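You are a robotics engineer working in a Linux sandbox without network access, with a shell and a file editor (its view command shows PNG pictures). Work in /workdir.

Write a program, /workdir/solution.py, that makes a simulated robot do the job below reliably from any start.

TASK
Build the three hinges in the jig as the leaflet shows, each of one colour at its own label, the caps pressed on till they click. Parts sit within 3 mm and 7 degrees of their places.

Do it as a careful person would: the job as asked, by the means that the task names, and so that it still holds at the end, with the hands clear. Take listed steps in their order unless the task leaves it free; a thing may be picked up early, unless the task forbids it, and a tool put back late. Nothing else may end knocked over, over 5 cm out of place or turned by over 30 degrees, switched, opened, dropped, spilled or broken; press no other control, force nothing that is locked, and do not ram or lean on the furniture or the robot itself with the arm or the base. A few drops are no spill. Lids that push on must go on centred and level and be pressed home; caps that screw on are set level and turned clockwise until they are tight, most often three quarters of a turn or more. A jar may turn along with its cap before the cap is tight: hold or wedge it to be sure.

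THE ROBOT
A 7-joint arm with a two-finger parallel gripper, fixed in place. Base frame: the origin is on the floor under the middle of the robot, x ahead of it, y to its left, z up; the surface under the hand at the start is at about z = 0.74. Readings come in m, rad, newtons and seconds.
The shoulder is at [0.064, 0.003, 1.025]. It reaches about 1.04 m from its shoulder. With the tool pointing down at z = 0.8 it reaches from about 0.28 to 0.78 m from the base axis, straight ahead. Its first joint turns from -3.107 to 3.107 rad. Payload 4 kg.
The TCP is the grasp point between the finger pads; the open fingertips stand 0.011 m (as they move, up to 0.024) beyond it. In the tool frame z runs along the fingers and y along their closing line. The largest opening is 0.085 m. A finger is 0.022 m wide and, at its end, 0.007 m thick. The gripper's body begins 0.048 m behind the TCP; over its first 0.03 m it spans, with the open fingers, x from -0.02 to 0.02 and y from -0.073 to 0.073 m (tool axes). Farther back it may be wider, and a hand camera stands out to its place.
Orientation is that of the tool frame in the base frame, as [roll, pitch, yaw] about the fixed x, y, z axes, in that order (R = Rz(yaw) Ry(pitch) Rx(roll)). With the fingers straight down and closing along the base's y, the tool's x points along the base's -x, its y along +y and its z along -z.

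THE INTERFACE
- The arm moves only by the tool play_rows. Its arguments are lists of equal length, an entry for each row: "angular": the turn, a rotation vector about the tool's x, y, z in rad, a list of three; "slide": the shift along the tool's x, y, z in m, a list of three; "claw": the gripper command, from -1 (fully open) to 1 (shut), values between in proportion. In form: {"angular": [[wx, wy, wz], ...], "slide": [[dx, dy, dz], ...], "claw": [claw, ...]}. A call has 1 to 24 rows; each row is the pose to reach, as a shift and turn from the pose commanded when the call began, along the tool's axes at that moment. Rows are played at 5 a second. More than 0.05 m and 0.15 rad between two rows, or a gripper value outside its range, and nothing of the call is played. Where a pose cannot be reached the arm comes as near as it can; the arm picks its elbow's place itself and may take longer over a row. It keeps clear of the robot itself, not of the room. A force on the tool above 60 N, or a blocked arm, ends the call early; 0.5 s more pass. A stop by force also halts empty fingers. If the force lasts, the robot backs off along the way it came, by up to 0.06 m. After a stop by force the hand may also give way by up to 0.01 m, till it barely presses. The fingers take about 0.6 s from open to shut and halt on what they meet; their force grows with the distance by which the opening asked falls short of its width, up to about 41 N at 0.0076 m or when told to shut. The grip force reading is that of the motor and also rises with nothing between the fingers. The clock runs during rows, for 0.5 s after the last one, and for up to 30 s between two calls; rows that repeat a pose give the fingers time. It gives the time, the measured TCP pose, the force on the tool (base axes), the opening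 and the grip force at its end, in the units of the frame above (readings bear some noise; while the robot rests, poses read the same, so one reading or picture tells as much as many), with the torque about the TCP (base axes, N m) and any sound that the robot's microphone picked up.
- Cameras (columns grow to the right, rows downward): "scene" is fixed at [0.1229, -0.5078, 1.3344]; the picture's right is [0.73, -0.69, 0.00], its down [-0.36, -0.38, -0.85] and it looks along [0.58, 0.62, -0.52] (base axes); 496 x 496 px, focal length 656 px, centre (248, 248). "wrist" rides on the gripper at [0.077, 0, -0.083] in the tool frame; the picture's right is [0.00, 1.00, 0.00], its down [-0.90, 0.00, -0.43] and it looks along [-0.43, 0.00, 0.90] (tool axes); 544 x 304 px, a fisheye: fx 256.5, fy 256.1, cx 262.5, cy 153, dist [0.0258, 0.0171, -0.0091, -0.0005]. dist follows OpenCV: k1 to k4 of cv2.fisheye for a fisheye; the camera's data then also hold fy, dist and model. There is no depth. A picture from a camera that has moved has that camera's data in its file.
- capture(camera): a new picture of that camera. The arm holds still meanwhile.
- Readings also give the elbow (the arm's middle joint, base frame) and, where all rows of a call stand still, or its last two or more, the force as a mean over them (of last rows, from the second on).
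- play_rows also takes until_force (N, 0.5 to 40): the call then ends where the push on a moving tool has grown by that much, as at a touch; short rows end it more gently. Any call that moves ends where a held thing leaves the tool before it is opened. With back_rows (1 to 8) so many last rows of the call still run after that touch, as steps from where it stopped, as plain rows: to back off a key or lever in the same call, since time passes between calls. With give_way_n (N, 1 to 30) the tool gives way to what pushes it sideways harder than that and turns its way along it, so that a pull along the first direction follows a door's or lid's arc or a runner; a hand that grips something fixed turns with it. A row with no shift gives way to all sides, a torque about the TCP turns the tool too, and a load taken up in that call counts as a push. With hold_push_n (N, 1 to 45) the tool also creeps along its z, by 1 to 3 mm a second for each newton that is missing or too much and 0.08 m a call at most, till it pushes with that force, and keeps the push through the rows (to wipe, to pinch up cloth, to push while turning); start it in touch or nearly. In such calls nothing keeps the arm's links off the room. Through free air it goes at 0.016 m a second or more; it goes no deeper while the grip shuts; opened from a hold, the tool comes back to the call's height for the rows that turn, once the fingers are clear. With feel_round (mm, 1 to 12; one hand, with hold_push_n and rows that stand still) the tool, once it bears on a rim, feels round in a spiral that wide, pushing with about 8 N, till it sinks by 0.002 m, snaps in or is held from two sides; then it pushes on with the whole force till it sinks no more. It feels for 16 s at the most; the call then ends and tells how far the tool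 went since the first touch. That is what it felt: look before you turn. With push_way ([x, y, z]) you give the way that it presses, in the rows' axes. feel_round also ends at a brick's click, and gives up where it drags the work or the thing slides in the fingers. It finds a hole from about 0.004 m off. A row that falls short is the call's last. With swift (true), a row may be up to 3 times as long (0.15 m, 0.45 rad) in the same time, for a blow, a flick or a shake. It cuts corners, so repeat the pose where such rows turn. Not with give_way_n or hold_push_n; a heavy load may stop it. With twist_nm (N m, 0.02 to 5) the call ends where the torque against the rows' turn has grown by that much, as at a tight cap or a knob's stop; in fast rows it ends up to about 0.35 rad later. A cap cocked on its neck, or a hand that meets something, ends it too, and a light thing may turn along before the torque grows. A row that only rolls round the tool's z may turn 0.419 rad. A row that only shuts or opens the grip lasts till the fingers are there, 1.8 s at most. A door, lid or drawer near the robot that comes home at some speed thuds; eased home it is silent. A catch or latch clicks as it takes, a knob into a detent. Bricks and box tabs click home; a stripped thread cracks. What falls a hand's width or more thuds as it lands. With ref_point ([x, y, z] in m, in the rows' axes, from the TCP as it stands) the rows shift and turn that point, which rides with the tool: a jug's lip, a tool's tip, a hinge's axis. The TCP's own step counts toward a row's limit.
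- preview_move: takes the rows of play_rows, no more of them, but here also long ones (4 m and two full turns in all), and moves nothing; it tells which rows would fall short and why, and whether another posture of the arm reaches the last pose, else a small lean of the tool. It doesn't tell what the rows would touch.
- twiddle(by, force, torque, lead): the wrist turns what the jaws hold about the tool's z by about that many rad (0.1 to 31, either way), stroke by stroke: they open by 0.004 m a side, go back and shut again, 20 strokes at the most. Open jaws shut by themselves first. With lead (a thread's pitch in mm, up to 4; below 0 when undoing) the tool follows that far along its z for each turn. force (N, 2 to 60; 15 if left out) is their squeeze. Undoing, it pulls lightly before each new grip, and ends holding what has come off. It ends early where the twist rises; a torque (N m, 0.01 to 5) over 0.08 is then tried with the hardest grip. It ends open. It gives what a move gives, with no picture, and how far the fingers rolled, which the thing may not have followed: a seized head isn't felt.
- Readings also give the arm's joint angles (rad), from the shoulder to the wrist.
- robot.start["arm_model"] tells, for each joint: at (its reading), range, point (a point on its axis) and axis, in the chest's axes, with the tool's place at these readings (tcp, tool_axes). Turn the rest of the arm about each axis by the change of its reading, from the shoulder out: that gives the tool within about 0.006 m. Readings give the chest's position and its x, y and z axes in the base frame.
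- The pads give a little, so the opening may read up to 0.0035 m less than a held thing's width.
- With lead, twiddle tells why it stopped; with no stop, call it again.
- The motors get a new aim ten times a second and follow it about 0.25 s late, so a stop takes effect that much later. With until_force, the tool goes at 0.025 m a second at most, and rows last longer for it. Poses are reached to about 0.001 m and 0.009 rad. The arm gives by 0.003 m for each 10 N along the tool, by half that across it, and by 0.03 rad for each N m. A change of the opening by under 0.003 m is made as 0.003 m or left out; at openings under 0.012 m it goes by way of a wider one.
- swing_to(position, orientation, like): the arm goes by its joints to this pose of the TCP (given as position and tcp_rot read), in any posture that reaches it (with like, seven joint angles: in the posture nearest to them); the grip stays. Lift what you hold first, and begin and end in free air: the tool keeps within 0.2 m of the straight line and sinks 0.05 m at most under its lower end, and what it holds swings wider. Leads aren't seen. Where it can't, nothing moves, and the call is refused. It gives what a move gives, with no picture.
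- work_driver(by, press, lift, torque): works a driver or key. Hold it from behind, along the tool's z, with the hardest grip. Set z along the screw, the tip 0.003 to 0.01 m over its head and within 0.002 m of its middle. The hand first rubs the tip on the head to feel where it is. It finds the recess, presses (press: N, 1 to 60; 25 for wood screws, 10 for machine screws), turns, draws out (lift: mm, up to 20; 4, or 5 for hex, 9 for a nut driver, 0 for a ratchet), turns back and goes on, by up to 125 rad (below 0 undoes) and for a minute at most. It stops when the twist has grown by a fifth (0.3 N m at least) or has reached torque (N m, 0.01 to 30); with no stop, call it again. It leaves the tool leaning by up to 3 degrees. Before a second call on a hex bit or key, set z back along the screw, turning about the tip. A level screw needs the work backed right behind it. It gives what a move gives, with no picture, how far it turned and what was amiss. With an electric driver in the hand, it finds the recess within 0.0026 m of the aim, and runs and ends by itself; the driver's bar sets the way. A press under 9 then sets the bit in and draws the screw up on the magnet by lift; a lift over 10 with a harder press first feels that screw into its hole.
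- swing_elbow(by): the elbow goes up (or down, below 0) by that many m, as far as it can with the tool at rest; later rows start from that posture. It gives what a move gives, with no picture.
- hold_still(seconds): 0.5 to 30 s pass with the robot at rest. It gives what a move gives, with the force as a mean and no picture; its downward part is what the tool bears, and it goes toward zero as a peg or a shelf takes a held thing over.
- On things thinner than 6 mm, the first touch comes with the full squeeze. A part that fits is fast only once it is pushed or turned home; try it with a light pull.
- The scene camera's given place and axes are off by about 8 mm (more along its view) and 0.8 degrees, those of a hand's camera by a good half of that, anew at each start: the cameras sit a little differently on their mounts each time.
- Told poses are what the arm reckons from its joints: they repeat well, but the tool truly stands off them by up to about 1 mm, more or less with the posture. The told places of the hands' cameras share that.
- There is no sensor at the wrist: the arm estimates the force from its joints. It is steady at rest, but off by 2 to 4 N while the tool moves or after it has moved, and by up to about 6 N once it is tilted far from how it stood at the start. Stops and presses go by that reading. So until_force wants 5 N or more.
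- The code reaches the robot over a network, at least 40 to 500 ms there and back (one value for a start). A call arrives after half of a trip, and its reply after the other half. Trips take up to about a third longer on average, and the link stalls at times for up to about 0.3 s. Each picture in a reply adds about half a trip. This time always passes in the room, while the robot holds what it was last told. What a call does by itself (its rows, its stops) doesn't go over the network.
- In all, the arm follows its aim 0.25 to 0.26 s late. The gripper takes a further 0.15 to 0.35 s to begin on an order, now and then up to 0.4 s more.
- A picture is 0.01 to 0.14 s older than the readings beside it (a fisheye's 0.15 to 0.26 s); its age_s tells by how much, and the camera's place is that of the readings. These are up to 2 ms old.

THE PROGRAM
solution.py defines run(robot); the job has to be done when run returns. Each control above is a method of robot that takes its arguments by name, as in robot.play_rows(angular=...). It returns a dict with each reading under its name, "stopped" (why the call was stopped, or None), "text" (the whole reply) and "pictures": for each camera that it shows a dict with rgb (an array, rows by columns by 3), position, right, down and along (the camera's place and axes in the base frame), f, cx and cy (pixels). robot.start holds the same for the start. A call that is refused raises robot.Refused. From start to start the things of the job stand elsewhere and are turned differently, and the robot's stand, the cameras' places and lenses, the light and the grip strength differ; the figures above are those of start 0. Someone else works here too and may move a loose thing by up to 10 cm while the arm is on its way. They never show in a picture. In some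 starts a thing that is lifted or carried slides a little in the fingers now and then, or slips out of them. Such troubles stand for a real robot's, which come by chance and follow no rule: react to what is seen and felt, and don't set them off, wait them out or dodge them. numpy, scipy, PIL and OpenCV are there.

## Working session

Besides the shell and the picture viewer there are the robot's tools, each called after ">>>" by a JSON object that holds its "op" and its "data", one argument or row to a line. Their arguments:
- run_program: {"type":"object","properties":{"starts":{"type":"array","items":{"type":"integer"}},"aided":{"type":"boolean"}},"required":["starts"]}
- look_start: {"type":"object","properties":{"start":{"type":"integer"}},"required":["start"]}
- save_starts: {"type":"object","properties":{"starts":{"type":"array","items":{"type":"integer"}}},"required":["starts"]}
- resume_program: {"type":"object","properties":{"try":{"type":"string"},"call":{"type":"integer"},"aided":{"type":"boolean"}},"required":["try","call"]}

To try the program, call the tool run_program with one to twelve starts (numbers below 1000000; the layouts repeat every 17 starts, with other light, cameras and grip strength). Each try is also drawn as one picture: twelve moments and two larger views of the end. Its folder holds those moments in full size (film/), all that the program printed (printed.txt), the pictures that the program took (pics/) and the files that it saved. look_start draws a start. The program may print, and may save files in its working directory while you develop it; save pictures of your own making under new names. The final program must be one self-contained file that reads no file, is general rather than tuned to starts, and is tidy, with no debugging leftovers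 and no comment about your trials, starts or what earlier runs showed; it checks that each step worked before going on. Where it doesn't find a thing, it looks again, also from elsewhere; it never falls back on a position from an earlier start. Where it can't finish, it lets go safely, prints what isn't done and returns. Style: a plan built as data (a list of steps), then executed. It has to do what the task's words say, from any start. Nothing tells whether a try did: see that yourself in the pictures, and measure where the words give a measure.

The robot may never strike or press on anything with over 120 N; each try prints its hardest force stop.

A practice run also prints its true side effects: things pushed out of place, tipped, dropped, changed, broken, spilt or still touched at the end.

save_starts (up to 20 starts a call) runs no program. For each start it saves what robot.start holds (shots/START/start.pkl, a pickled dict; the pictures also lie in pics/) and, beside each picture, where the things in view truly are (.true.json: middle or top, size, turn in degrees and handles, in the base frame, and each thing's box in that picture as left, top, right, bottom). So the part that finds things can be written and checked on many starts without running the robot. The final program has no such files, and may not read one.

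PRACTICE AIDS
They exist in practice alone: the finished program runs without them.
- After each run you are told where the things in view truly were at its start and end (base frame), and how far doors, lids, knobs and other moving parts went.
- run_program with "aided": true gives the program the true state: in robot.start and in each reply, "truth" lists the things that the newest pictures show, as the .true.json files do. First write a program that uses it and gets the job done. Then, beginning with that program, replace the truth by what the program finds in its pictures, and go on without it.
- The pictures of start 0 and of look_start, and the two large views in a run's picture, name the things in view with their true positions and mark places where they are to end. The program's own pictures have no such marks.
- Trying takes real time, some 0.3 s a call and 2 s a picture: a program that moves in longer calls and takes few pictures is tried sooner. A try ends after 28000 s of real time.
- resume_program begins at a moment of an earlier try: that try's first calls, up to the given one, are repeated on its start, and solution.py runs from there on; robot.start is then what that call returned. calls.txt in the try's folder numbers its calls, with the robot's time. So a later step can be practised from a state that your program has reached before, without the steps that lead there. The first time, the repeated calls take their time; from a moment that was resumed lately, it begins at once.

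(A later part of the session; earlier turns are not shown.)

View /workdir/tmp/a.png

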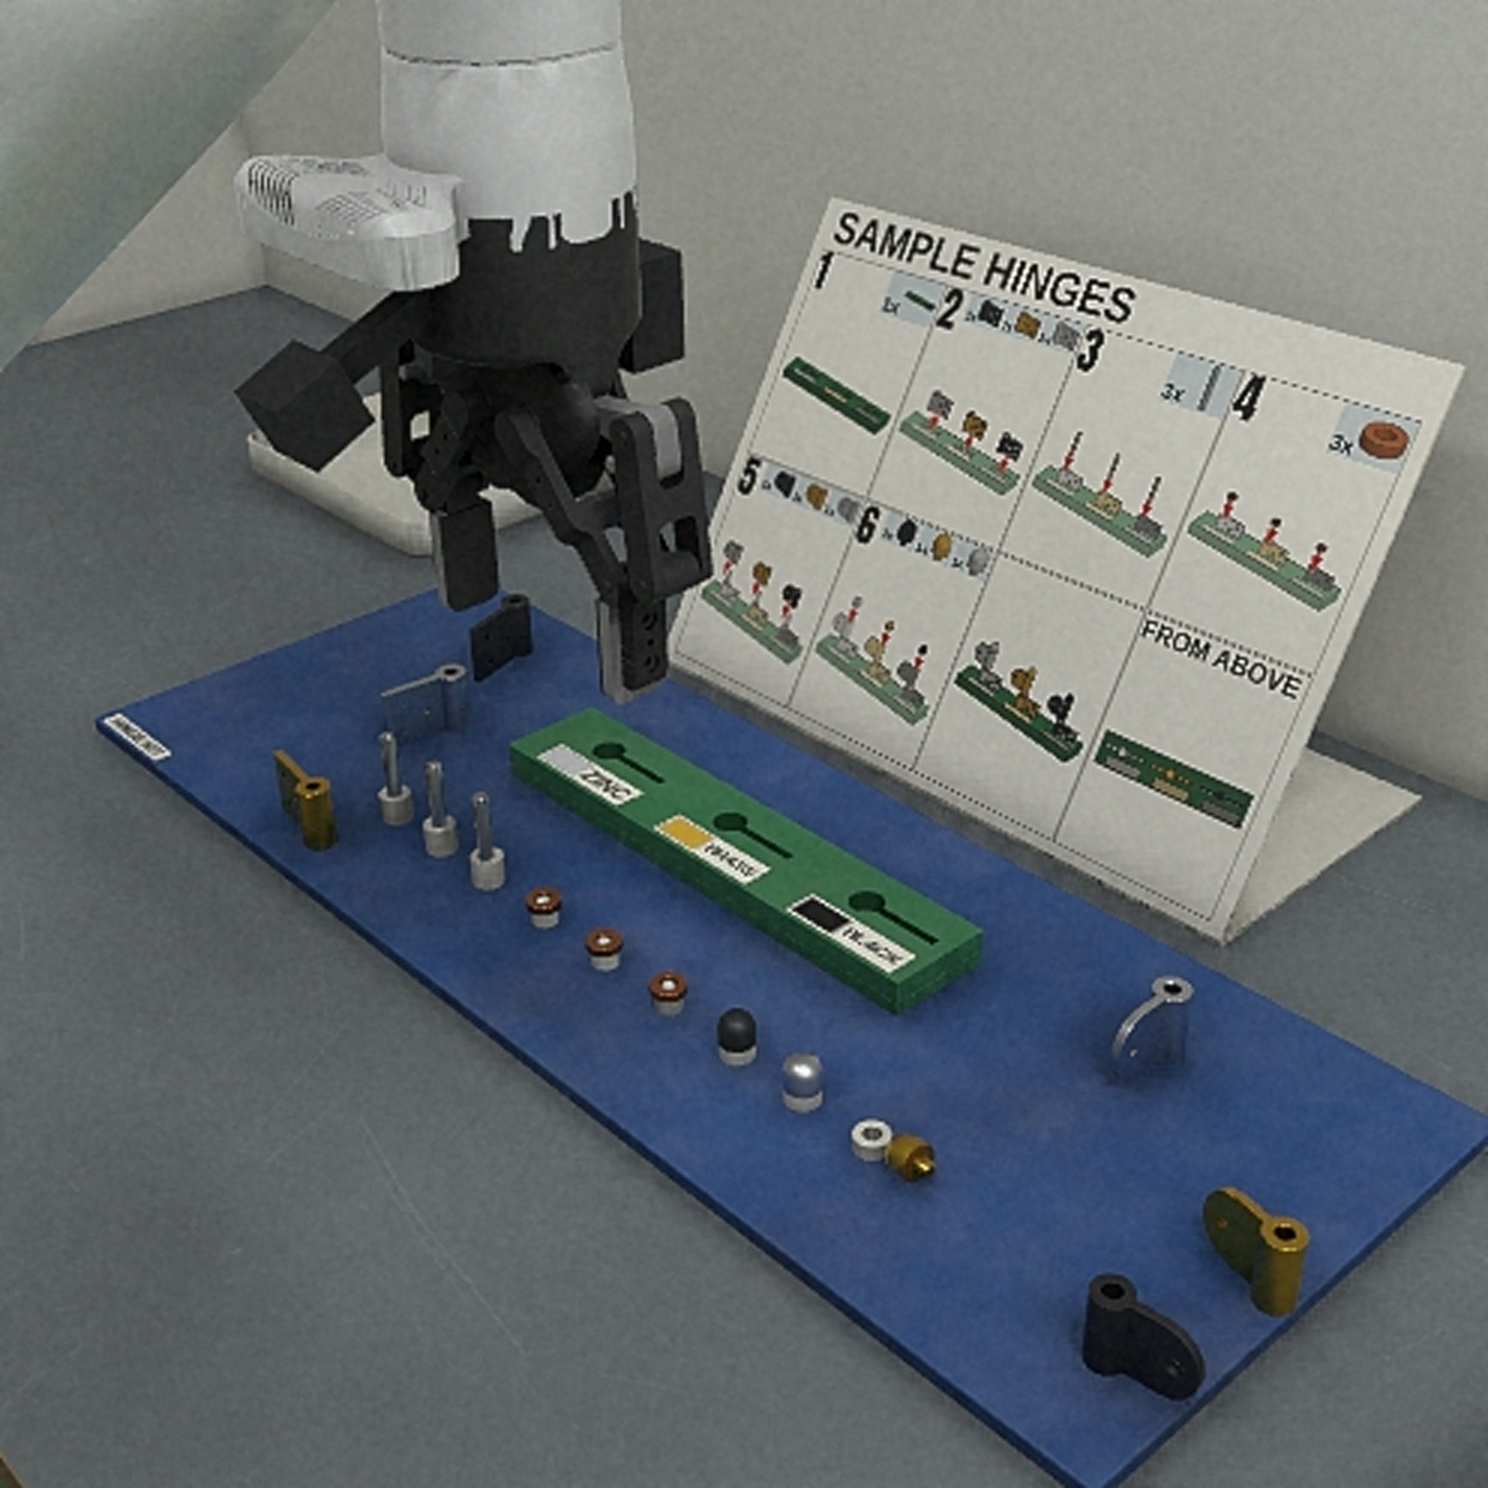

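View /workdir/tmp/b.png

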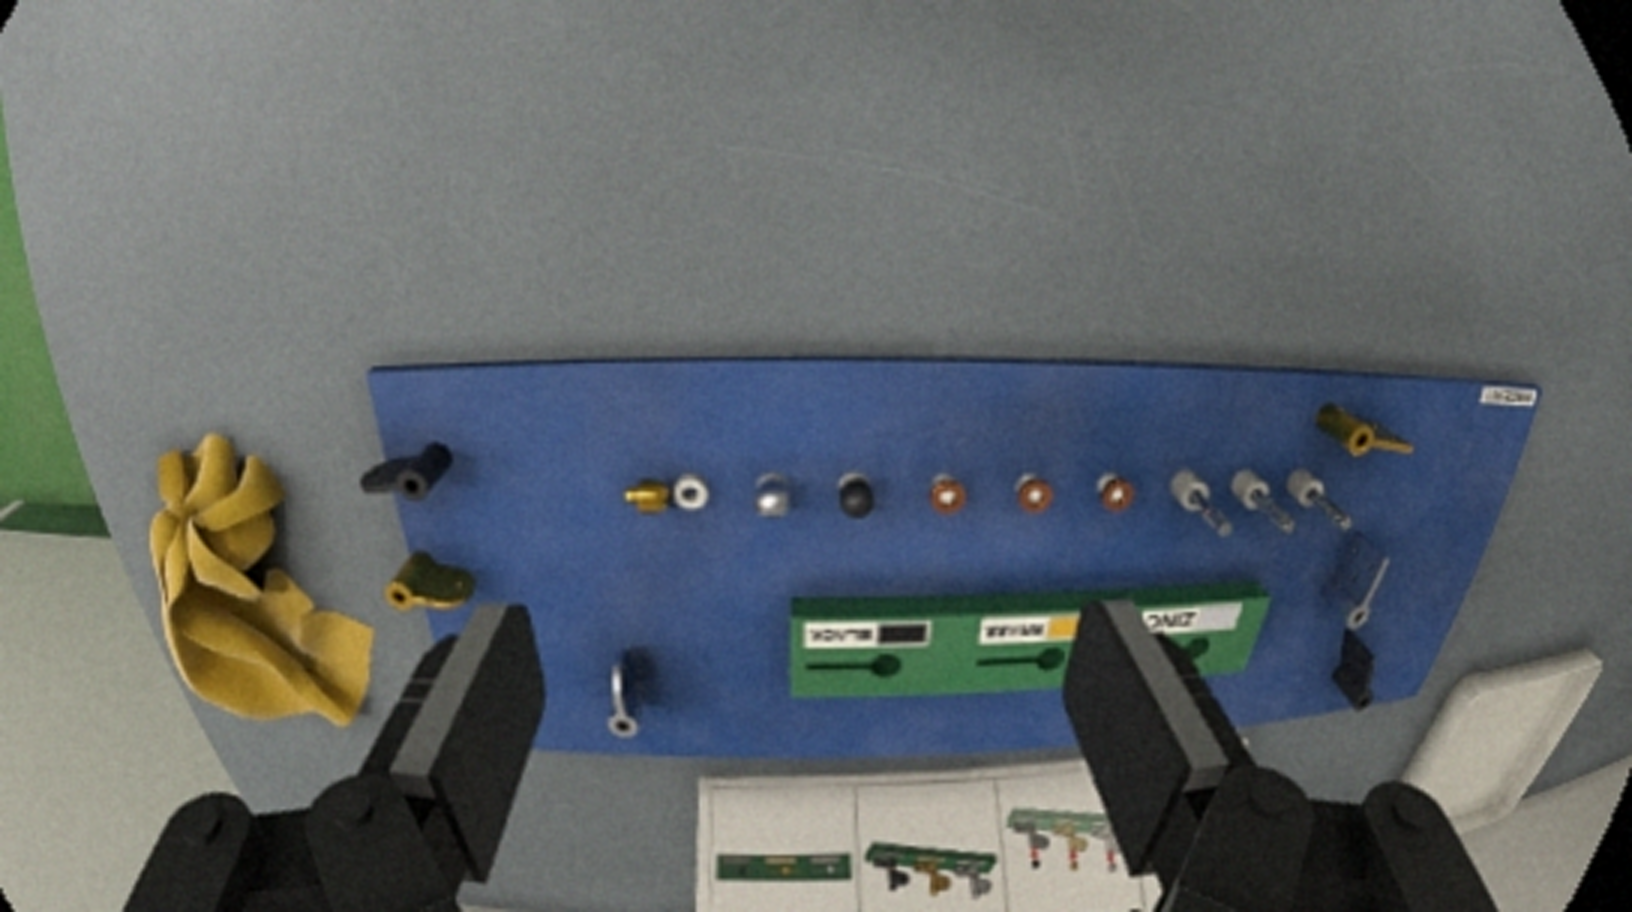

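```bash
cd /workdir; python3 -c "
import pickle,cv2,numpy as np,json
S=[];W=[]
for i in range(17):
    d=pickle.load(open(f'shots/{i}/start.pkl','rb'))
    s=d['pictures']['scene']['rgb'][:,:,::-1].copy(); w=d['pictures']['wrist']['rgb'][:,:,::-1].copy()
    cv2.putText(s,str(i),(5,25),0,1,(0,0,255),2);cv2.putText(w,str(i),(5,25),0,1,(0,0,255),2)
    S.append(s);W.append(w)
print([s.shape for s in S],[s.shape for s in W])
S.append(S[0]*0);W.append(W[0]*0)
cv2.imwrite('tmp/a.png',np.vstack([np.hstack(S[i:i+3]) for i in range(0,9,3)]))
cv2.imwrite('tmp/a2.png',np.vstack([np.hstack(S[i:i+3]) for i in range(9,18,3)]))
cv2.imwrite('tmp/b.png',np.vstack([np.hstack(W[i:i+3]) for i in range(0,18,3)]))
for i in range(17):
    d=pickle.load(open(f'shots/{i}/start.pkl','rb'))
    print('---',i,d['position'],d['tcp_rot'],d['chest position'],d['joint angles'], d['pictures']['scene']['position'], d['pictures']['wrist']['f'])
    T={}
    for c in ['scene','wrist']:
        for t in json.load(open(f'shots/{i}/pics/000_{c}.true.json'))['things']:
            T[(t['name'],tuple(t['centre']))]=t
    for k in sorted(T): 
        t=T[k]; print('  ',t['name'],t['centre'],t['size'],t['yaw'],t['tilt'],t['foot_top_z'])
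"
```

```text
[(496, 496, 3), (496, 496, 3), (496, 496, 3), (496, 496, 3), (496, 496, 3), (496, 496, 3), (496, 496, 3), (496, 496, 3), (496, 496, 3), (496, 496, 3), (496, 496, 3), (496, 496, 3), (496, 496, 3), (496, 496, 3), (496, 496, 3), (496, 496, 3), (496, 496, 3)] [(304, 544, 3), (304, 544, 3), (304, 544, 3), (304, 544, 3), (304, 544, 3), (304, 544, 3), (304, 544, 3), (304, 544, 3), (304, 544, 3), (304, 544, 3), (304, 544, 3), (304, 544, 3), (304, 544, 3), (304, 544, 3), (304, 544, 3), (304, 544, 3), (304, 544, 3)]
--- 0 [0.4771, -0.0194, 1.0287] [3.141, 0.0, 3.14] [0.0, 0.0001, 1.0248] [2.21, -0.798, 1.485, 1.611, 0.794, 1.604, 2.414] [ 0.1229 -0.5078  1.3344] 256.5
   bearing washer [0.59, 0.062, 0.761] [0.018, 0.017, 0.005] -90.0 0 [0.759, 0.764]
   bearing washer [0.59, 0.11, 0.761] [0.018, 0.017, 0.005] -90.0 0 [0.759, 0.764]
   bearing washer [0.59, 0.158, 0.761] [0.018, 0.017, 0.005] -90.0 0 [0.759, 0.764]
   hinge cap [0.59, -0.029, 0.762] [0.018, 0.018, 0.023] -90.0 0 [0.751, 0.774]
   hinge cap [0.59, 0.014, 0.762] [0.018, 0.018, 0.023] -90.0 0 [0.751, 0.774]
   hinge cap [0.591, -0.095, 0.759] [0.018, 0.018, 0.023] 4.0 94 [0.746, 0.771]
   hinge jig [0.69, 0.13, 0.761] [0.3, 0.06, 0.022] -90.0 0 [0.75, 0.772]
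   hinge pin [0.59, 0.206, 0.776] [0.008, 0.008, 0.053] -90.0 0 [0.75, 0.803]
   hinge pin [0.59, 0.248, 0.776] [0.008, 0.008, 0.053] -90.0 0 [0.75, 0.803]
   hinge pin [0.59, 0.29, 0.776] [0.008, 0.008, 0.053] -90.0 0 [0.75, 0.803]
   round hinge leaf [0.573, -0.23, 0.768] [0.049, 0.017, 0.036] -84.0 0 [0.75, 0.786]
   round hinge leaf [0.645, -0.226, 0.768] [0.049, 0.017, 0.036] 80.0 0 [0.75, 0.786]
   round hinge leaf [0.717, -0.12, 0.768] [0.049, 0.017, 0.036] -180.0 0 [0.75, 0.786]
   square hinge leaf [0.548, 0.316, 0.768] [0.054, 0.018, 0.036] 83.0 0 [0.75, 0.786]
   square hinge leaf [0.654, 0.352, 0.768] [0.054, 0.018, 0.036] 174.0 0 [0.75, 0.786]
   square hinge leaf [0.737, 0.391, 0.768] [0.054, 0.018, 0.036] -162.0 0 [0.75, 0.786]
--- 1 [0.4492, -0.2967, 1.0097] [3.142, 0.0, -3.142] [-0.0002, 0.0001, 1.0248] [-0.421, 0.468, 0.374, 1.389, -0.171, 1.316, -2.342] [0.4906 0.4423 1.5814] 256.5
   bearing washer [0.64, -0.138, 0.761] [0.018, 0.017, 0.005] -90.0 0 [0.759, 0.764]
   bearing washer [0.64, -0.09, 0.761] [0.018, 0.017, 0.005] -90.0 0 [0.759, 0.764]
   bearing washer [0.64, -0.042, 0.761] [0.018, 0.017, 0.005] -90.0 0 [0.759, 0.764]
   hinge cap [0.64, -0.272, 0.762] [0.018, 0.018, 0.023] -90.0 0 [0.751, 0.774]
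   hinge cap [0.64, -0.229, 0.762] [0.018, 0.018, 0.023] -90.0 0 [0.751, 0.774]
   hinge cap [0.64, -0.186, 0.762] [0.018, 0.018, 0.023] -90.0 0 [0.751, 0.774]
   hinge jig [0.74, -0.07, 0.761] [0.3, 0.06, 0.022] -90.0 0 [0.75, 0.772]
   hinge pin [0.64, 0.006, 0.776] [0.008, 0.008, 0.053] -90.0 0 [0.75, 0.803]
   hinge pin [0.64, 0.048, 0.776] [0.008, 0.008, 0.053] -90.0 0 [0.75, 0.803]
   hinge pin [0.64, 0.09, 0.776] [0.008, 0.008, 0.053] -90.0 0 [0.75, 0.803]
   round hinge leaf [0.63, -0.33, 0.768] [0.049, 0.017, 0.036] 88.0 0 [0.75, 0.786]
   round hinge leaf [0.776, -0.384, 0.768] [0.049, 0.017, 0.036] 15.0 0 [0.75, 0.786]
   round hinge leaf [0.792, -0.31, 0.768] [0.049, 0.017, 0.036] 149.0 0 [0.75, 0.786]
   square hinge leaf [0.585, 0.141, 0.768] [0.054, 0.018, 0.036] -101.0 0 [0.75, 0.786]
   square hinge leaf [0.682, 0.213, 0.768] [0.054, 0.018, 0.036] 23.0 0 [0.75, 0.786]
   square hinge leaf [0.804, 0.224, 0.768] [0.054, 0.018, 0.036] -108.0 0 [0.75, 0.786]
--- 2 [0.4971, -0.1834, 1.0031] [3.141, 0.0, -3.142] [0.0001, 0.0002, 1.0248] [0.052, 0.48, 0.71, 1.47, -0.316, 1.309, -2.457] [-0.0927 -0.8298  1.5874] 256.5
   bearing washer [0.54, -0.088, 0.761] [0.018, 0.017, 0.005] -90.0 0 [0.759, 0.764]
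   bearing washer [0.54, -0.04, 0.761] [0.018, 0.017, 0.005] -90.0 0 [0.759, 0.764]
   bearing washer [0.54, 0.008, 0.761] [0.018, 0.017, 0.005] -90.0 0 [0.759, 0.764]
   hinge cap [0.54, -0.222, 0.762] [0.018, 0.018, 0.023] -90.0 0 [0.751, 0.774]
   hinge cap [0.54, -0.179, 0.762] [0.018, 0.018, 0.023] -90.0 0 [0.751, 0.774]
   hinge cap [0.54, -0.136, 0.762] [0.018, 0.018, 0.023] -90.0 0 [0.751, 0.774]
   hinge jig [0.64, -0.02, 0.761] [0.3, 0.06, 0.022] -90.0 0 [0.75, 0.772]
   hinge pin [0.54, 0.056, 0.776] [0.008, 0.008, 0.053] -90.0 0 [0.75, 0.803]
   hinge pin [0.54, 0.098, 0.776] [0.008, 0.008, 0.053] -90.0 0 [0.75, 0.803]
   hinge pin [0.54, 0.14, 0.776] [0.008, 0.008, 0.053] -90.0 0 [0.75, 0.803]
   round hinge leaf [0.531, -0.314, 0.768] [0.049, 0.017, 0.036] 46.0 0 [0.75, 0.786]
   round hinge leaf [0.628, -0.247, 0.768] [0.049, 0.017, 0.036] -92.0 0 [0.75, 0.786]
   round hinge leaf [0.716, -0.335, 0.768] [0.049, 0.017, 0.036] 178.0 0 [0.75, 0.786]
   square hinge leaf [0.501, 0.122, 0.768] [0.054, 0.018, 0.036] 77.0 0 [0.75, 0.786]
   square hinge leaf [0.566, 0.222, 0.768] [0.054, 0.018, 0.036] -4.0 0 [0.75, 0.786]
   square hinge leaf [0.662, 0.285, 0.768] [0.054, 0.018, 0.036] -22.0 0 [0.75, 0.786]
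--- 3 [0.5271, 0.1308, 1.0906] [3.141, 0.0, 3.141] [-0.0, 0.0, 1.0248] [-0.127, 0.508, -0.723, 1.162, 0.328, 1.583, 2.616] [0.4318 0.6865 1.3815] 256.5
   bearing washer [0.59, -0.088, 0.761] [0.018, 0.017, 0.005] -90.0 0 [0.759, 0.764]
   bearing washer [0.59, -0.04, 0.761] [0.018, 0.017, 0.005] -90.0 0 [0.759, 0.764]
   bearing washer [0.59, 0.008, 0.761] [0.018, 0.017, 0.005] -90.0 0 [0.759, 0.764]
   hinge cap [0.59, -0.222, 0.762] [0.018, 0.018, 0.023] -90.0 0 [0.751, 0.774]
   hinge cap [0.59, -0.179, 0.762] [0.018, 0.018, 0.023] -90.0 0 [0.751, 0.774]
   hinge cap [0.59, -0.136, 0.762] [0.018, 0.018, 0.023] -90.0 0 [0.751, 0.774]
   hinge jig [0.69, -0.02, 0.761] [0.3, 0.06, 0.022] -90.0 0 [0.75, 0.772]
   hinge pin [0.59, 0.056, 0.776] [0.008, 0.008, 0.053] -90.0 0 [0.75, 0.803]
   hinge pin [0.59, 0.098, 0.776] [0.008, 0.008, 0.053] -90.0 0 [0.75, 0.803]
   hinge pin [0.59, 0.14, 0.776] [0.008, 0.008, 0.053] -90.0 0 [0.75, 0.803]
   round hinge leaf [0.587, -0.303, 0.768] [0.049, 0.017, 0.036] -1.0 0 [0.75, 0.786]
   round hinge leaf [0.655, -0.31, 0.768] [0.049, 0.017, 0.036] 70.0 0 [0.75, 0.786]
   round hinge leaf [0.769, -0.268, 0.768] [0.049, 0.017, 0.036] -112.0 0 [0.75, 0.786]
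   square hinge leaf [0.578, 0.217, 0.768] [0.054, 0.018, 0.036] -98.0 0 [0.75, 0.786]
   square hinge leaf [0.691, 0.305, 0.768] [0.054, 0.018, 0.036] 136.0 0 [0.75, 0.786]
   square hinge leaf [0.708, 0.21, 0.768] [0.054, 0.018, 0.036] -129.0 0 [0.75, 0.786]
--- 4 [0.0112, -0.4307, 1.0049] [-3.141, 0.0, -3.142] [-0.0, 0.0002, 1.0249] [-1.676, 0.333, 0.016, 1.588, -0.005, 1.22, -1.449] [-0.3124 -0.7186  1.504 ] 256.5
   bearing washer [0.284, -0.55, 0.761] [0.018, 0.017, 0.005] -135.0 0 [0.759, 0.764]
   bearing washer [0.318, -0.516, 0.761] [0.018, 0.017, 0.005] -135.0 0 [0.759, 0.764]
   bearing washer [0.352, -0.482, 0.761] [0.018, 0.017, 0.005] -135.0 0 [0.759, 0.764]
   hinge cap [0.179, -0.697, 0.759] [0.018, 0.018, 0.023] -130.0 94 [0.746, 0.771]
   hinge cap [0.22, -0.614, 0.762] [0.018, 0.018, 0.023] -135.0 0 [0.751, 0.774]
   hinge cap [0.25, -0.584, 0.762] [0.018, 0.018, 0.023] -135.0 0 [0.751, 0.774]
   hinge jig [0.369, -0.621, 0.761] [0.3, 0.06, 0.022] -120.0 0 [0.75, 0.772]
   hinge pin [0.386, -0.448, 0.776] [0.008, 0.008, 0.053] -135.0 0 [0.75, 0.803]
   hinge pin [0.416, -0.419, 0.776] [0.008, 0.008, 0.053] -135.0 0 [0.75, 0.803]
   hinge pin [0.446, -0.389, 0.776] [0.008, 0.008, 0.053] -135.0 0 [0.75, 0.803]
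   round hinge leaf [0.098, -0.662, 0.768] [0.049, 0.017, 0.036] 71.0 0 [0.75, 0.786]
   round hinge leaf [0.14, -0.784, 0.768] [0.049, 0.017, 0.036] -135.0 0 [0.75, 0.786]
   round hinge leaf [0.305, -0.859, 0.746] [0.049, 0.017, 0.036] -128.0 90 [0.734, 0.759]
   square hinge leaf [0.476, -0.31, 0.768] [0.054, 0.018, 0.036] -3.0 0 [0.75, 0.786]
   square hinge leaf [0.541, -0.356, 0.768] [0.054, 0.018, 0.036] 164.0 0 [0.75, 0.786]
   square hinge leaf [0.634, -0.377, 0.768] [0.054, 0.018, 0.036] 133.0 0 [0.75, 0.786]
--- 5 [0.2641, 0.3764, 1.0919] [3.14, 0.0, -3.141] [0.0001, 0.0002, 1.0249] [1.11, 0.276, 0.054, 1.386, -0.016, 1.48, 2.086] [ 0.8048 -0.659   1.5579] 256.5
   bearing washer [0.482, 0.423, 0.761] [0.018, 0.017, 0.005] -45.0 0 [0.759, 0.764]
   bearing washer [0.516, 0.389, 0.761] [0.018, 0.017, 0.005] -45.0 0 [0.759, 0.764]
   bearing washer [0.55, 0.355, 0.761] [0.018, 0.017, 0.005] -45.0 0 [0.759, 0.764]
   hinge cap [0.584, 0.321, 0.762] [0.018, 0.018, 0.023] -45.0 0 [0.751, 0.774]
   hinge cap [0.614, 0.291, 0.762] [0.018, 0.018, 0.023] -45.0 0 [0.751, 0.774]
   hinge cap [0.696, 0.261, 0.759] [0.018, 0.018, 0.023] -42.0 94 [0.746, 0.771]
   hinge jig [0.556, 0.465, 0.761] [0.3, 0.06, 0.022] 145.0 0 [0.75, 0.772]
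   hinge pin [0.389, 0.516, 0.776] [0.008, 0.008, 0.053] -45.0 0 [0.75, 0.803]
   hinge pin [0.418, 0.487, 0.776] [0.008, 0.008, 0.053] -45.0 0 [0.75, 0.803]
   hinge pin [0.448, 0.457, 0.776] [0.008, 0.008, 0.053] -45.0 0 [0.75, 0.803]
   round hinge leaf [0.703, 0.112, 0.768] [0.049, 0.017, 0.036] -31.0 0 [0.75, 0.786]
   round hinge leaf [0.779, 0.273, 0.768] [0.049, 0.017, 0.036] 118.0 0 [0.75, 0.786]
   round hinge leaf [0.872, 0.273, 0.768] [0.049, 0.017, 0.036] 67.0 0 [0.75, 0.786]
   square hinge leaf [0.325, 0.443, 0.746] [0.054, 0.018, 0.036] -63.0 90 [0.733, 0.759]
   square hinge leaf [0.369, 0.641, 0.768] [0.054, 0.018, 0.036] -86.0 0 [0.75, 0.786]
   square hinge leaf [0.419, 0.688, 0.768] [0.054, 0.018, 0.036] 53.0 0 [0.75, 0.786]
--- 6 [0.3106, -0.2953, 1.0833] [3.142, 0.0, -3.14] [-0.0001, -0.0, 1.0247] [-0.862, 0.182, 0.01, 1.536, -0.002, 1.424, -2.267] [0.0048 0.702  1.7445] 256.5
   bearing washer [0.54, -0.038, 0.761] [0.018, 0.017, 0.005] -90.0 0 [0.759, 0.764]
   bearing washer [0.54, 0.01, 0.761] [0.018, 0.017, 0.005] -90.0 0 [0.759, 0.764]
   bearing washer [0.54, 0.058, 0.761] [0.018, 0.017, 0.005] -90.0 0 [0.759, 0.764]
   hinge cap [0.54, -0.172, 0.762] [0.018, 0.018, 0.023] -90.0 0 [0.751, 0.774]
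   hinge cap [0.54, -0.129, 0.762] [0.018, 0.018, 0.023] -90.0 0 [0.751, 0.774]
   hinge cap [0.54, -0.086, 0.762] [0.018, 0.018, 0.023] -90.0 0 [0.751, 0.774]
   hinge jig [0.64, 0.03, 0.761] [0.3, 0.06, 0.022] -90.0 0 [0.75, 0.772]
   hinge pin [0.54, 0.106, 0.776] [0.008, 0.008, 0.053] -90.0 0 [0.75, 0.803]
   hinge pin [0.54, 0.148, 0.776] [0.008, 0.008, 0.053] -90.0 0 [0.75, 0.803]
   hinge pin [0.54, 0.19, 0.776] [0.008, 0.008, 0.053] -90.0 0 [0.75, 0.803]
   round hinge leaf [0.519, -0.319, 0.768] [0.049, 0.017, 0.036] -106.0 0 [0.75, 0.786]
   round hinge leaf [0.66, -0.3, 0.768] [0.049, 0.017, 0.036] -139.0 0 [0.75, 0.786]
   round hinge leaf [0.783, -0.241, 0.746] [0.049, 0.017, 0.036] 93.0 90 [0.734, 0.759]
   square hinge leaf [0.514, 0.313, 0.768] [0.054, 0.018, 0.036] -6.0 0 [0.75, 0.786]
   square hinge leaf [0.6, 0.311, 0.768] [0.054, 0.018, 0.036] 157.0 0 [0.75, 0.786]
   square hinge leaf [0.708, 0.254, 0.768] [0.054, 0.018, 0.036] 35.0 0 [0.75, 0.786]
--- 7 [0.5201, 0.062, 1.0232] [3.14, 0.002, -3.141] [-0.0002, -0.0, 1.0247] [-0.447, 0.567, -0.984, 1.419, 0.471, 1.4, 2.599] [ 0.114  -0.5817  1.3406] 256.5
   bearing washer [0.59, -0.038, 0.761] [0.018, 0.017, 0.005] -90.0 0 [0.759, 0.764]
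   bearing washer [0.59, 0.01, 0.761] [0.018, 0.017, 0.005] -90.0 0 [0.759, 0.764]
   bearing washer [0.59, 0.058, 0.761] [0.018, 0.017, 0.005] -90.0 0 [0.759, 0.764]
   hinge cap [0.585, -0.212, 0.759] [0.018, 0.018, 0.023] -178.0 94 [0.746, 0.771]
   hinge cap [0.59, -0.129, 0.762] [0.018, 0.018, 0.023] -90.0 0 [0.751, 0.774]
   hinge cap [0.59, -0.086, 0.762] [0.018, 0.018, 0.023] -90.0 0 [0.751, 0.774]
   hinge jig [0.69, 0.03, 0.761] [0.3, 0.06, 0.022] -90.0 0 [0.75, 0.772]
   hinge pin [0.59, 0.106, 0.776] [0.008, 0.008, 0.053] -90.0 0 [0.75, 0.803]
   hinge pin [0.59, 0.148, 0.776] [0.008, 0.008, 0.053] -90.0 0 [0.75, 0.803]
   hinge pin [0.59, 0.19, 0.776] [0.008, 0.008, 0.053] -90.0 0 [0.75, 0.803]
   round hinge leaf [0.556, -0.306, 0.768] [0.049, 0.017, 0.036] -86.0 0 [0.75, 0.786]
   round hinge leaf [0.646, -0.314, 0.768] [0.049, 0.017, 0.036] 172.0 0 [0.75, 0.786]
   round hinge leaf [0.79, -0.243, 0.768] [0.049, 0.017, 0.036] 35.0 0 [0.75, 0.786]
   square hinge leaf [0.499, 0.258, 0.746] [0.054, 0.018, 0.036] -90.0 90 [0.733, 0.759]
   square hinge leaf [0.656, 0.311, 0.768] [0.054, 0.018, 0.036] 169.0 0 [0.75, 0.786]
   square hinge leaf [0.79, 0.27, 0.768] [0.054, 0.018, 0.036] 0.0 0 [0.75, 0.786]
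--- 8 [0.4005, 0.2945, 0.9966] [-3.141, 0.0, -3.141] [-0.0, -0.0001, 1.0248] [0.607, 0.386, -0.148, 1.545, 0.059, 1.215, 2.375] [0.3986 0.5734 1.5928] 256.5
   bearing washer [0.59, 0.012, 0.761] [0.018, 0.017, 0.005] -90.0 0 [0.759, 0.764]
   bearing washer [0.59, 0.06, 0.761] [0.018, 0.017, 0.005] -90.0 0 [0.759, 0.764]
   bearing washer [0.59, 0.108, 0.761] [0.018, 0.017, 0.005] -90.0 0 [0.759, 0.764]
   hinge cap [0.59, -0.122, 0.762] [0.018, 0.018, 0.023] -90.0 0 [0.751, 0.774]
   hinge cap [0.59, -0.079, 0.762] [0.018, 0.018, 0.023] -90.0 0 [0.751, 0.774]
   hinge cap [0.59, -0.036, 0.762] [0.018, 0.018, 0.023] -90.0 0 [0.751, 0.774]
   hinge jig [0.66, 0.05, 0.761] [0.3, 0.06, 0.022] -95.0 0 [0.75, 0.772]
   hinge pin [0.59, 0.156, 0.776] [0.008, 0.008, 0.053] -90.0 0 [0.75, 0.803]
   hinge pin [0.59, 0.198, 0.776] [0.008, 0.008, 0.053] -90.0 0 [0.75, 0.803]
   hinge pin [0.59, 0.24, 0.776] [0.008, 0.008, 0.053] -90.0 0 [0.75, 0.803]
   round hinge leaf [0.568, -0.182, 0.768] [0.049, 0.017, 0.036] -126.0 0 [0.75, 0.786]
   round hinge leaf [0.621, -0.192, 0.768] [0.049, 0.017, 0.036] 93.0 0 [0.75, 0.786]
   round hinge leaf [0.72, -0.166, 0.768] [0.049, 0.017, 0.036] 26.0 0 [0.75, 0.786]
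   square hinge leaf [0.548, 0.28, 0.768] [0.054, 0.018, 0.036] -147.0 0 [0.75, 0.786]
   square hinge leaf [0.697, 0.398, 0.768] [0.054, 0.018, 0.036] -86.0 0 [0.75, 0.786]
   square hinge leaf [0.796, 0.364, 0.768] [0.054, 0.018, 0.036] -108.0 0 [0.75, 0.786]
--- 9 [0.4462, 0.1063, 1.092] [3.14, 0.002, 3.14] [-0.0001, -0.0001, 1.0248] [-0.546, 0.468, -1.286, 1.445, 0.447, 1.555, 2.426] [0.1088 0.8203 1.3375] 256.5
   bearing washer [0.54, 0.162, 0.761] [0.018, 0.017, 0.005] -90.0 0 [0.759, 0.764]
   bearing washer [0.54, 0.21, 0.761] [0.018, 0.017, 0.005] -90.0 0 [0.759, 0.764]
   bearing washer [0.54, 0.258, 0.761] [0.018, 0.017, 0.005] -90.0 0 [0.759, 0.764]
   hinge cap [0.54, 0.028, 0.762] [0.018, 0.018, 0.023] -90.0 0 [0.751, 0.774]
   hinge cap [0.54, 0.071, 0.762] [0.018, 0.018, 0.023] -90.0 0 [0.751, 0.774]
   hinge cap [0.54, 0.114, 0.762] [0.018, 0.018, 0.023] -90.0 0 [0.751, 0.774]
   hinge jig [0.64, 0.23, 0.761] [0.3, 0.06, 0.022] -90.0 0 [0.75, 0.772]
   hinge pin [0.54, 0.306, 0.776] [0.008, 0.008, 0.053] -90.0 0 [0.75, 0.803]
   hinge pin [0.54, 0.348, 0.776] [0.008, 0.008, 0.053] -90.0 0 [0.75, 0.803]
   hinge pin [0.54, 0.39, 0.776] [0.008, 0.008, 0.053] -90.0 0 [0.75, 0.803]
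   round hinge leaf [0.527, -0.056, 0.768] [0.049, 0.017, 0.036] 160.0 0 [0.75, 0.786]
   round hinge leaf [0.586, -0.003, 0.768] [0.049, 0.017, 0.036] 147.0 0 [0.75, 0.786]
   round hinge leaf [0.712, -0.02, 0.768] [0.049, 0.017, 0.036] 147.0 0 [0.75, 0.786]
   square hinge leaf [0.505, 0.432, 0.768] [0.054, 0.018, 0.036] 37.0 0 [0.75, 0.786]
   square hinge leaf [0.634, 0.531, 0.768] [0.054, 0.018, 0.036] -175.0 0 [0.75, 0.786]
   square hinge leaf [0.683, 0.452, 0.768] [0.054, 0.018, 0.036] -25.0 0 [0.75, 0.786]
--- 10 [0.2776, -0.3194, 1.1034] [3.142, 0.002, 3.14] [0.0001, -0.0, 1.0248] [-0.972, 0.175, 0.005, 1.48, -0.002, 1.487, -2.166] [ 0.2411 -0.7414  1.3657] 256.5
   bearing washer [0.54, -0.088, 0.761] [0.018, 0.017, 0.005] -90.0 0 [0.759, 0.764]
   bearing washer [0.54, -0.04, 0.761] [0.018, 0.017, 0.005] -90.0 0 [0.759, 0.764]
   bearing washer [0.54, 0.008, 0.761] [0.018, 0.017, 0.005] -90.0 0 [0.759, 0.764]
   hinge cap [0.54, -0.222, 0.762] [0.018, 0.018, 0.023] -90.0 0 [0.751, 0.774]
   hinge cap [0.54, -0.179, 0.762] [0.018, 0.018, 0.023] -90.0 0 [0.751, 0.774]
   hinge cap [0.54, -0.136, 0.762] [0.018, 0.018, 0.023] -90.0 0 [0.751, 0.774]
   hinge jig [0.634, -0.05, 0.761] [0.3, 0.06, 0.022] -79.0 0 [0.75, 0.772]
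   hinge pin [0.54, 0.056, 0.776] [0.008, 0.008, 0.053] -90.0 0 [0.75, 0.803]
   hinge pin [0.54, 0.098, 0.776] [0.008, 0.008, 0.053] -90.0 0 [0.75, 0.803]
   hinge pin [0.54, 0.14, 0.776] [0.008, 0.008, 0.053] -90.0 0 [0.75, 0.803]
   round hinge leaf [0.532, -0.375, 0.768] [0.049, 0.017, 0.036] 85.0 0 [0.75, 0.786]
   round hinge leaf [0.63, -0.312, 0.768] [0.049, 0.017, 0.036] -149.0 0 [0.75, 0.786]
   round hinge leaf [0.725, -0.348, 0.768] [0.049, 0.017, 0.036] 108.0 0 [0.75, 0.786]
   square hinge leaf [0.488, 0.221, 0.768] [0.054, 0.018, 0.036] -92.0 0 [0.75, 0.786]
   square hinge leaf [0.618, 0.208, 0.768] [0.054, 0.018, 0.036] -118.0 0 [0.75, 0.786]
   square hinge leaf [0.72, 0.219, 0.768] [0.054, 0.018, 0.036] -103.0 0 [0.75, 0.786]
--- 11 [0.3326, -0.3177, 1.0973] [-3.142, 0.0, 3.141] [0.0001, 0.0001, 1.0249] [-0.833, 0.251, 0.042, 1.401, -0.01, 1.489, -2.267] [ 0.3517 -0.2302  1.7435] 256.5
   bearing washer [0.59, -0.088, 0.761] [0.018, 0.017, 0.005] -90.0 0 [0.759, 0.764]
   bearing washer [0.59, -0.04, 0.761] [0.018, 0.017, 0.005] -90.0 0 [0.759, 0.764]
   bearing washer [0.59, 0.008, 0.761] [0.018, 0.017, 0.005] -90.0 0 [0.759, 0.764]
   hinge cap [0.59, -0.222, 0.762] [0.018, 0.018, 0.023] -90.0 0 [0.751, 0.774]
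   hinge cap [0.59, -0.179, 0.762] [0.018, 0.018, 0.023] -90.0 0 [0.751, 0.774]
   hinge cap [0.59, -0.136, 0.762] [0.018, 0.018, 0.023] -90.0 0 [0.751, 0.774]
   hinge jig [0.69, -0.02, 0.761] [0.3, 0.06, 0.022] -90.0 0 [0.75, 0.772]
   hinge pin [0.59, 0.056, 0.776] [0.008, 0.008, 0.053] -90.0 0 [0.75, 0.803]
   hinge pin [0.59, 0.098, 0.776] [0.008, 0.008, 0.053] -90.0 0 [0.75, 0.803]
   hinge pin [0.59, 0.14, 0.776] [0.008, 0.008, 0.053] -90.0 0 [0.75, 0.803]
   round hinge leaf [0.58, -0.28, 0.768] [0.049, 0.017, 0.036] 88.0 0 [0.75, 0.786]
   round hinge leaf [0.679, -0.277, 0.768] [0.049, 0.017, 0.036] 156.0 0 [0.75, 0.786]
   round hinge leaf [0.786, -0.273, 0.768] [0.049, 0.017, 0.036] 10.0 0 [0.75, 0.786]
   square hinge leaf [0.565, 0.185, 0.768] [0.054, 0.018, 0.036] 18.0 0 [0.75, 0.786]
   square hinge leaf [0.664, 0.207, 0.768] [0.054, 0.018, 0.036] 85.0 0 [0.75, 0.786]
   square hinge leaf [0.804, 0.281, 0.768] [0.054, 0.018, 0.036] 27.0 0 [0.75, 0.786]
--- 12 [0.4156, -0.1324, 1.0902] [3.142, 0.0, -3.141] [0.0001, -0.0001, 1.025] [0.147, 0.171, 0.618, 1.555, -0.099, 1.449, -2.665] [-0.042  -0.8575  1.5093] 256.5
   bearing washer [0.64, -0.038, 0.761] [0.018, 0.017, 0.005] -90.0 0 [0.759, 0.764]
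   bearing washer [0.64, 0.01, 0.761] [0.018, 0.017, 0.005] -90.0 0 [0.759, 0.764]
   bearing washer [0.64, 0.058, 0.761] [0.018, 0.017, 0.005] -90.0 0 [0.759, 0.764]
   hinge cap [0.64, -0.172, 0.762] [0.018, 0.018, 0.023] -90.0 0 [0.751, 0.774]
   hinge cap [0.64, -0.129, 0.762] [0.018, 0.018, 0.023] -90.0 0 [0.751, 0.774]
   hinge cap [0.64, -0.086, 0.762] [0.018, 0.018, 0.023] -90.0 0 [0.751, 0.774]
   hinge jig [0.767, -0.017, 0.761] [0.3, 0.06, 0.022] 110.0 0 [0.75, 0.772]
   hinge pin [0.64, 0.106, 0.776] [0.008, 0.008, 0.053] -90.0 0 [0.75, 0.803]
   hinge pin [0.64, 0.148, 0.776] [0.008, 0.008, 0.053] -90.0 0 [0.75, 0.803]
   hinge pin [0.64, 0.19, 0.776] [0.008, 0.008, 0.053] -90.0 0 [0.75, 0.803]
   round hinge leaf [0.572, -0.315, 0.768] [0.049, 0.017, 0.036] -79.0 0 [0.75, 0.786]
   round hinge leaf [0.718, -0.305, 0.768] [0.049, 0.017, 0.036] -65.0 0 [0.75, 0.786]
   round hinge leaf [0.799, -0.237, 0.768] [0.049, 0.017, 0.036] -168.0 0 [0.75, 0.786]
   square hinge leaf [0.623, 0.235, 0.768] [0.054, 0.018, 0.036] -12.0 0 [0.75, 0.786]
   square hinge leaf [0.712, 0.267, 0.768] [0.054, 0.018, 0.036] -84.0 0 [0.75, 0.786]
   square hinge leaf [0.829, 0.27, 0.768] [0.054, 0.018, 0.036] 15.0 0 [0.75, 0.786]
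--- 13 [0.4983, -0.0384, 0.9953] [-3.142, 0.002, 3.141] [0.0001, 0.0001, 1.0249] [0.73, 0.674, 1.417, 1.616, -0.672, 1.44, -2.391] [ 0.3113 -0.5764  1.5875] 256.5
   bearing washer [0.59, -0.138, 0.761] [0.018, 0.017, 0.005] -90.0 0 [0.759, 0.764]
   bearing washer [0.59, -0.09, 0.761] [0.018, 0.017, 0.005] -90.0 0 [0.759, 0.764]
   bearing washer [0.59, -0.042, 0.761] [0.018, 0.017, 0.005] -90.0 0 [0.759, 0.764]
   hinge cap [0.59, -0.272, 0.762] [0.018, 0.018, 0.023] -90.0 0 [0.751, 0.774]
   hinge cap [0.59, -0.229, 0.762] [0.018, 0.018, 0.023] -90.0 0 [0.751, 0.774]
   hinge cap [0.59, -0.186, 0.762] [0.018, 0.018, 0.023] -90.0 0 [0.751, 0.774]
   hinge jig [0.69, -0.07, 0.761] [0.3, 0.06, 0.022] -90.0 0 [0.75, 0.772]
   hinge pin [0.59, 0.006, 0.776] [0.008, 0.008, 0.053] -90.0 0 [0.75, 0.803]
   hinge pin [0.59, 0.048, 0.776] [0.008, 0.008, 0.053] -90.0 0 [0.75, 0.803]
   hinge pin [0.59, 0.09, 0.776] [0.008, 0.008, 0.053] -90.0 0 [0.75, 0.803]
   round hinge leaf [0.563, -0.406, 0.768] [0.049, 0.017, 0.036] -112.0 0 [0.75, 0.786]
   round hinge leaf [0.708, -0.412, 0.768] [0.049, 0.017, 0.036] 21.0 0 [0.75, 0.786]
   round hinge leaf [0.785, -0.365, 0.768] [0.049, 0.017, 0.036] 72.0 0 [0.75, 0.786]
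   square hinge leaf [0.508, 0.159, 0.765] [0.054, 0.018, 0.036] -178.0 17 [0.74, 0.79]
   square hinge leaf [0.673, 0.204, 0.768] [0.054, 0.018, 0.036] -28.0 0 [0.75, 0.786]
   square hinge leaf [0.764, 0.221, 0.768] [0.054, 0.018, 0.036] 130.0 0 [0.75, 0.786]
--- 14 [0.3213, -0.3449, 0.9943] [3.14, 0.0, -3.141] [-0.0002, 0.0001, 1.0247] [-0.911, 0.342, 0.019, 1.611, -0.007, 1.189, -2.21] [ 0.4346 -0.7107  1.4291] 256.5
   bearing washer [0.59, -0.088, 0.761] [0.018, 0.017, 0.005] -90.0 0 [0.759, 0.764]
   bearing washer [0.59, -0.04, 0.761] [0.018, 0.017, 0.005] -90.0 0 [0.759, 0.764]
   bearing washer [0.59, 0.008, 0.761] [0.018, 0.017, 0.005] -90.0 0 [0.759, 0.764]
   hinge cap [0.59, -0.179, 0.762] [0.018, 0.018, 0.023] -90.0 0 [0.751, 0.774]
   hinge cap [0.59, -0.136, 0.762] [0.018, 0.018, 0.023] -90.0 0 [0.751, 0.774]
   hinge cap [0.611, -0.262, 0.759] [0.018, 0.018, 0.023] 35.0 94 [0.746, 0.771]
   hinge jig [0.69, -0.02, 0.761] [0.3, 0.06, 0.022] -90.0 0 [0.75, 0.772]
   hinge pin [0.59, 0.056, 0.776] [0.008, 0.008, 0.053] -90.0 0 [0.75, 0.803]
   hinge pin [0.59, 0.098, 0.776] [0.008, 0.008, 0.053] -90.0 0 [0.75, 0.803]
   hinge pin [0.59, 0.14, 0.776] [0.008, 0.008, 0.053] -90.0 0 [0.75, 0.803]
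   round hinge leaf [0.538, -0.331, 0.768] [0.049, 0.017, 0.036] -165.0 0 [0.75, 0.786]
   round hinge leaf [0.658, -0.28, 0.768] [0.049, 0.017, 0.036] 97.0 0 [0.75, 0.786]
   round hinge leaf [0.737, -0.289, 0.768] [0.049, 0.017, 0.036] 27.0 0 [0.75, 0.786]
   square hinge leaf [0.522, 0.26, 0.768] [0.054, 0.018, 0.036] -148.0 0 [0.75, 0.786]
   square hinge leaf [0.694, 0.28, 0.768] [0.054, 0.018, 0.036] 171.0 0 [0.75, 0.786]
   square hinge leaf [0.744, 0.212, 0.768] [0.054, 0.018, 0.036] 138.0 0 [0.75, 0.786]
--- 15 [0.5377, 0.0788, 0.9956] [-3.14, 0.0, 3.14] [-0.0001, -0.0001, 1.0247] [-0.377, 0.635, -0.958, 1.407, 0.52, 1.365, 2.548] [ 0.2303 -0.5678  1.4342] 256.5
   bearing washer [0.54, 0.012, 0.761] [0.018, 0.017, 0.005] -90.0 0 [0.759, 0.764]
   bearing washer [0.54, 0.06, 0.761] [0.018, 0.017, 0.005] -90.0 0 [0.759, 0.764]
   bearing washer [0.54, 0.108, 0.761] [0.018, 0.017, 0.005] -90.0 0 [0.759, 0.764]
   hinge cap [0.54, -0.122, 0.762] [0.018, 0.018, 0.023] -90.0 0 [0.751, 0.774]
   hinge cap [0.54, -0.079, 0.762] [0.018, 0.018, 0.023] -90.0 0 [0.751, 0.774]
   hinge cap [0.54, -0.036, 0.762] [0.018, 0.018, 0.023] -90.0 0 [0.751, 0.774]
   hinge jig [0.64, 0.08, 0.761] [0.3, 0.06, 0.022] -90.0 0 [0.75, 0.772]
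   hinge pin [0.54, 0.156, 0.776] [0.008, 0.008, 0.053] -90.0 0 [0.75, 0.803]
   hinge pin [0.54, 0.198, 0.776] [0.008, 0.008, 0.053] -90.0 0 [0.75, 0.803]
   hinge pin [0.54, 0.24, 0.776] [0.008, 0.008, 0.053] -90.0 0 [0.75, 0.803]
   round hinge leaf [0.479, -0.247, 0.768] [0.049, 0.017, 0.036] 152.0 0 [0.75, 0.786]
   round hinge leaf [0.583, -0.162, 0.768] [0.049, 0.017, 0.036] 115.0 0 [0.75, 0.786]
   round hinge leaf [0.687, -0.232, 0.768] [0.049, 0.017, 0.036] -171.0 0 [0.75, 0.786]
   square hinge leaf [0.438, 0.291, 0.746] [0.054, 0.018, 0.036] 89.0 90 [0.733, 0.759]
   square hinge leaf [0.605, 0.372, 0.768] [0.054, 0.018, 0.036] -31.0 0 [0.75, 0.786]
   square hinge leaf [0.724, 0.307, 0.768] [0.054, 0.018, 0.036] -118.0 0 [0.75, 0.786]
--- 16 [0.4191, 0.1894, 1.0291] [-3.142, 0.0, 3.14] [-0.0, -0.0, 1.0249] [-0.009, 0.323, -0.667, 1.602, 0.206, 1.288, 2.45] [ 0.1271 -0.4899  1.5007] 256.5
   bearing washer [0.54, -0.038, 0.761] [0.018, 0.017, 0.005] -90.0 0 [0.759, 0.764]
   bearing washer [0.54, 0.01, 0.761] [0.018, 0.017, 0.005] -90.0 0 [0.759, 0.764]
   bearing washer [0.54, 0.058, 0.761] [0.018, 0.017, 0.005] -90.0 0 [0.759, 0.764]
   hinge cap [0.54, -0.129, 0.762] [0.018, 0.018, 0.023] -90.0 0 [0.751, 0.774]
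   hinge cap [0.54, -0.086, 0.762] [0.018, 0.018, 0.023] -90.0 0 [0.751, 0.774]
   hinge cap [0.563, -0.207, 0.759] [0.018, 0.018, 0.023] 19.0 94 [0.746, 0.771]
   hinge jig [0.668, 0.006, 0.761] [0.3, 0.06, 0.022] -70.0 0 [0.75, 0.772]
   hinge pin [0.54, 0.106, 0.776] [0.008, 0.008, 0.053] -90.0 0 [0.75, 0.803]
   hinge pin [0.54, 0.148, 0.776] [0.008, 0.008, 0.053] -90.0 0 [0.75, 0.803]
   hinge pin [0.54, 0.19, 0.776] [0.008, 0.008, 0.053] -90.0 0 [0.75, 0.803]
   round hinge leaf [0.501, -0.267, 0.768] [0.049, 0.017, 0.036] 113.0 0 [0.75, 0.786]
   round hinge leaf [0.661, -0.332, 0.768] [0.049, 0.017, 0.036] 165.0 0 [0.75, 0.786]
   round hinge leaf [0.692, -0.23, 0.768] [0.049, 0.017, 0.036] 82.0 0 [0.75, 0.786]
   square hinge leaf [0.466, 0.26, 0.752] [0.054, 0.018, 0.036] 19.0 92 [0.739, 0.765]
   square hinge leaf [0.576, 0.259, 0.768] [0.054, 0.018, 0.036] 109.0 0 [0.75, 0.786]
   square hinge leaf [0.691, 0.276, 0.768] [0.054, 0.018, 0.036] -11.0 0 [0.75, 0.786]
```

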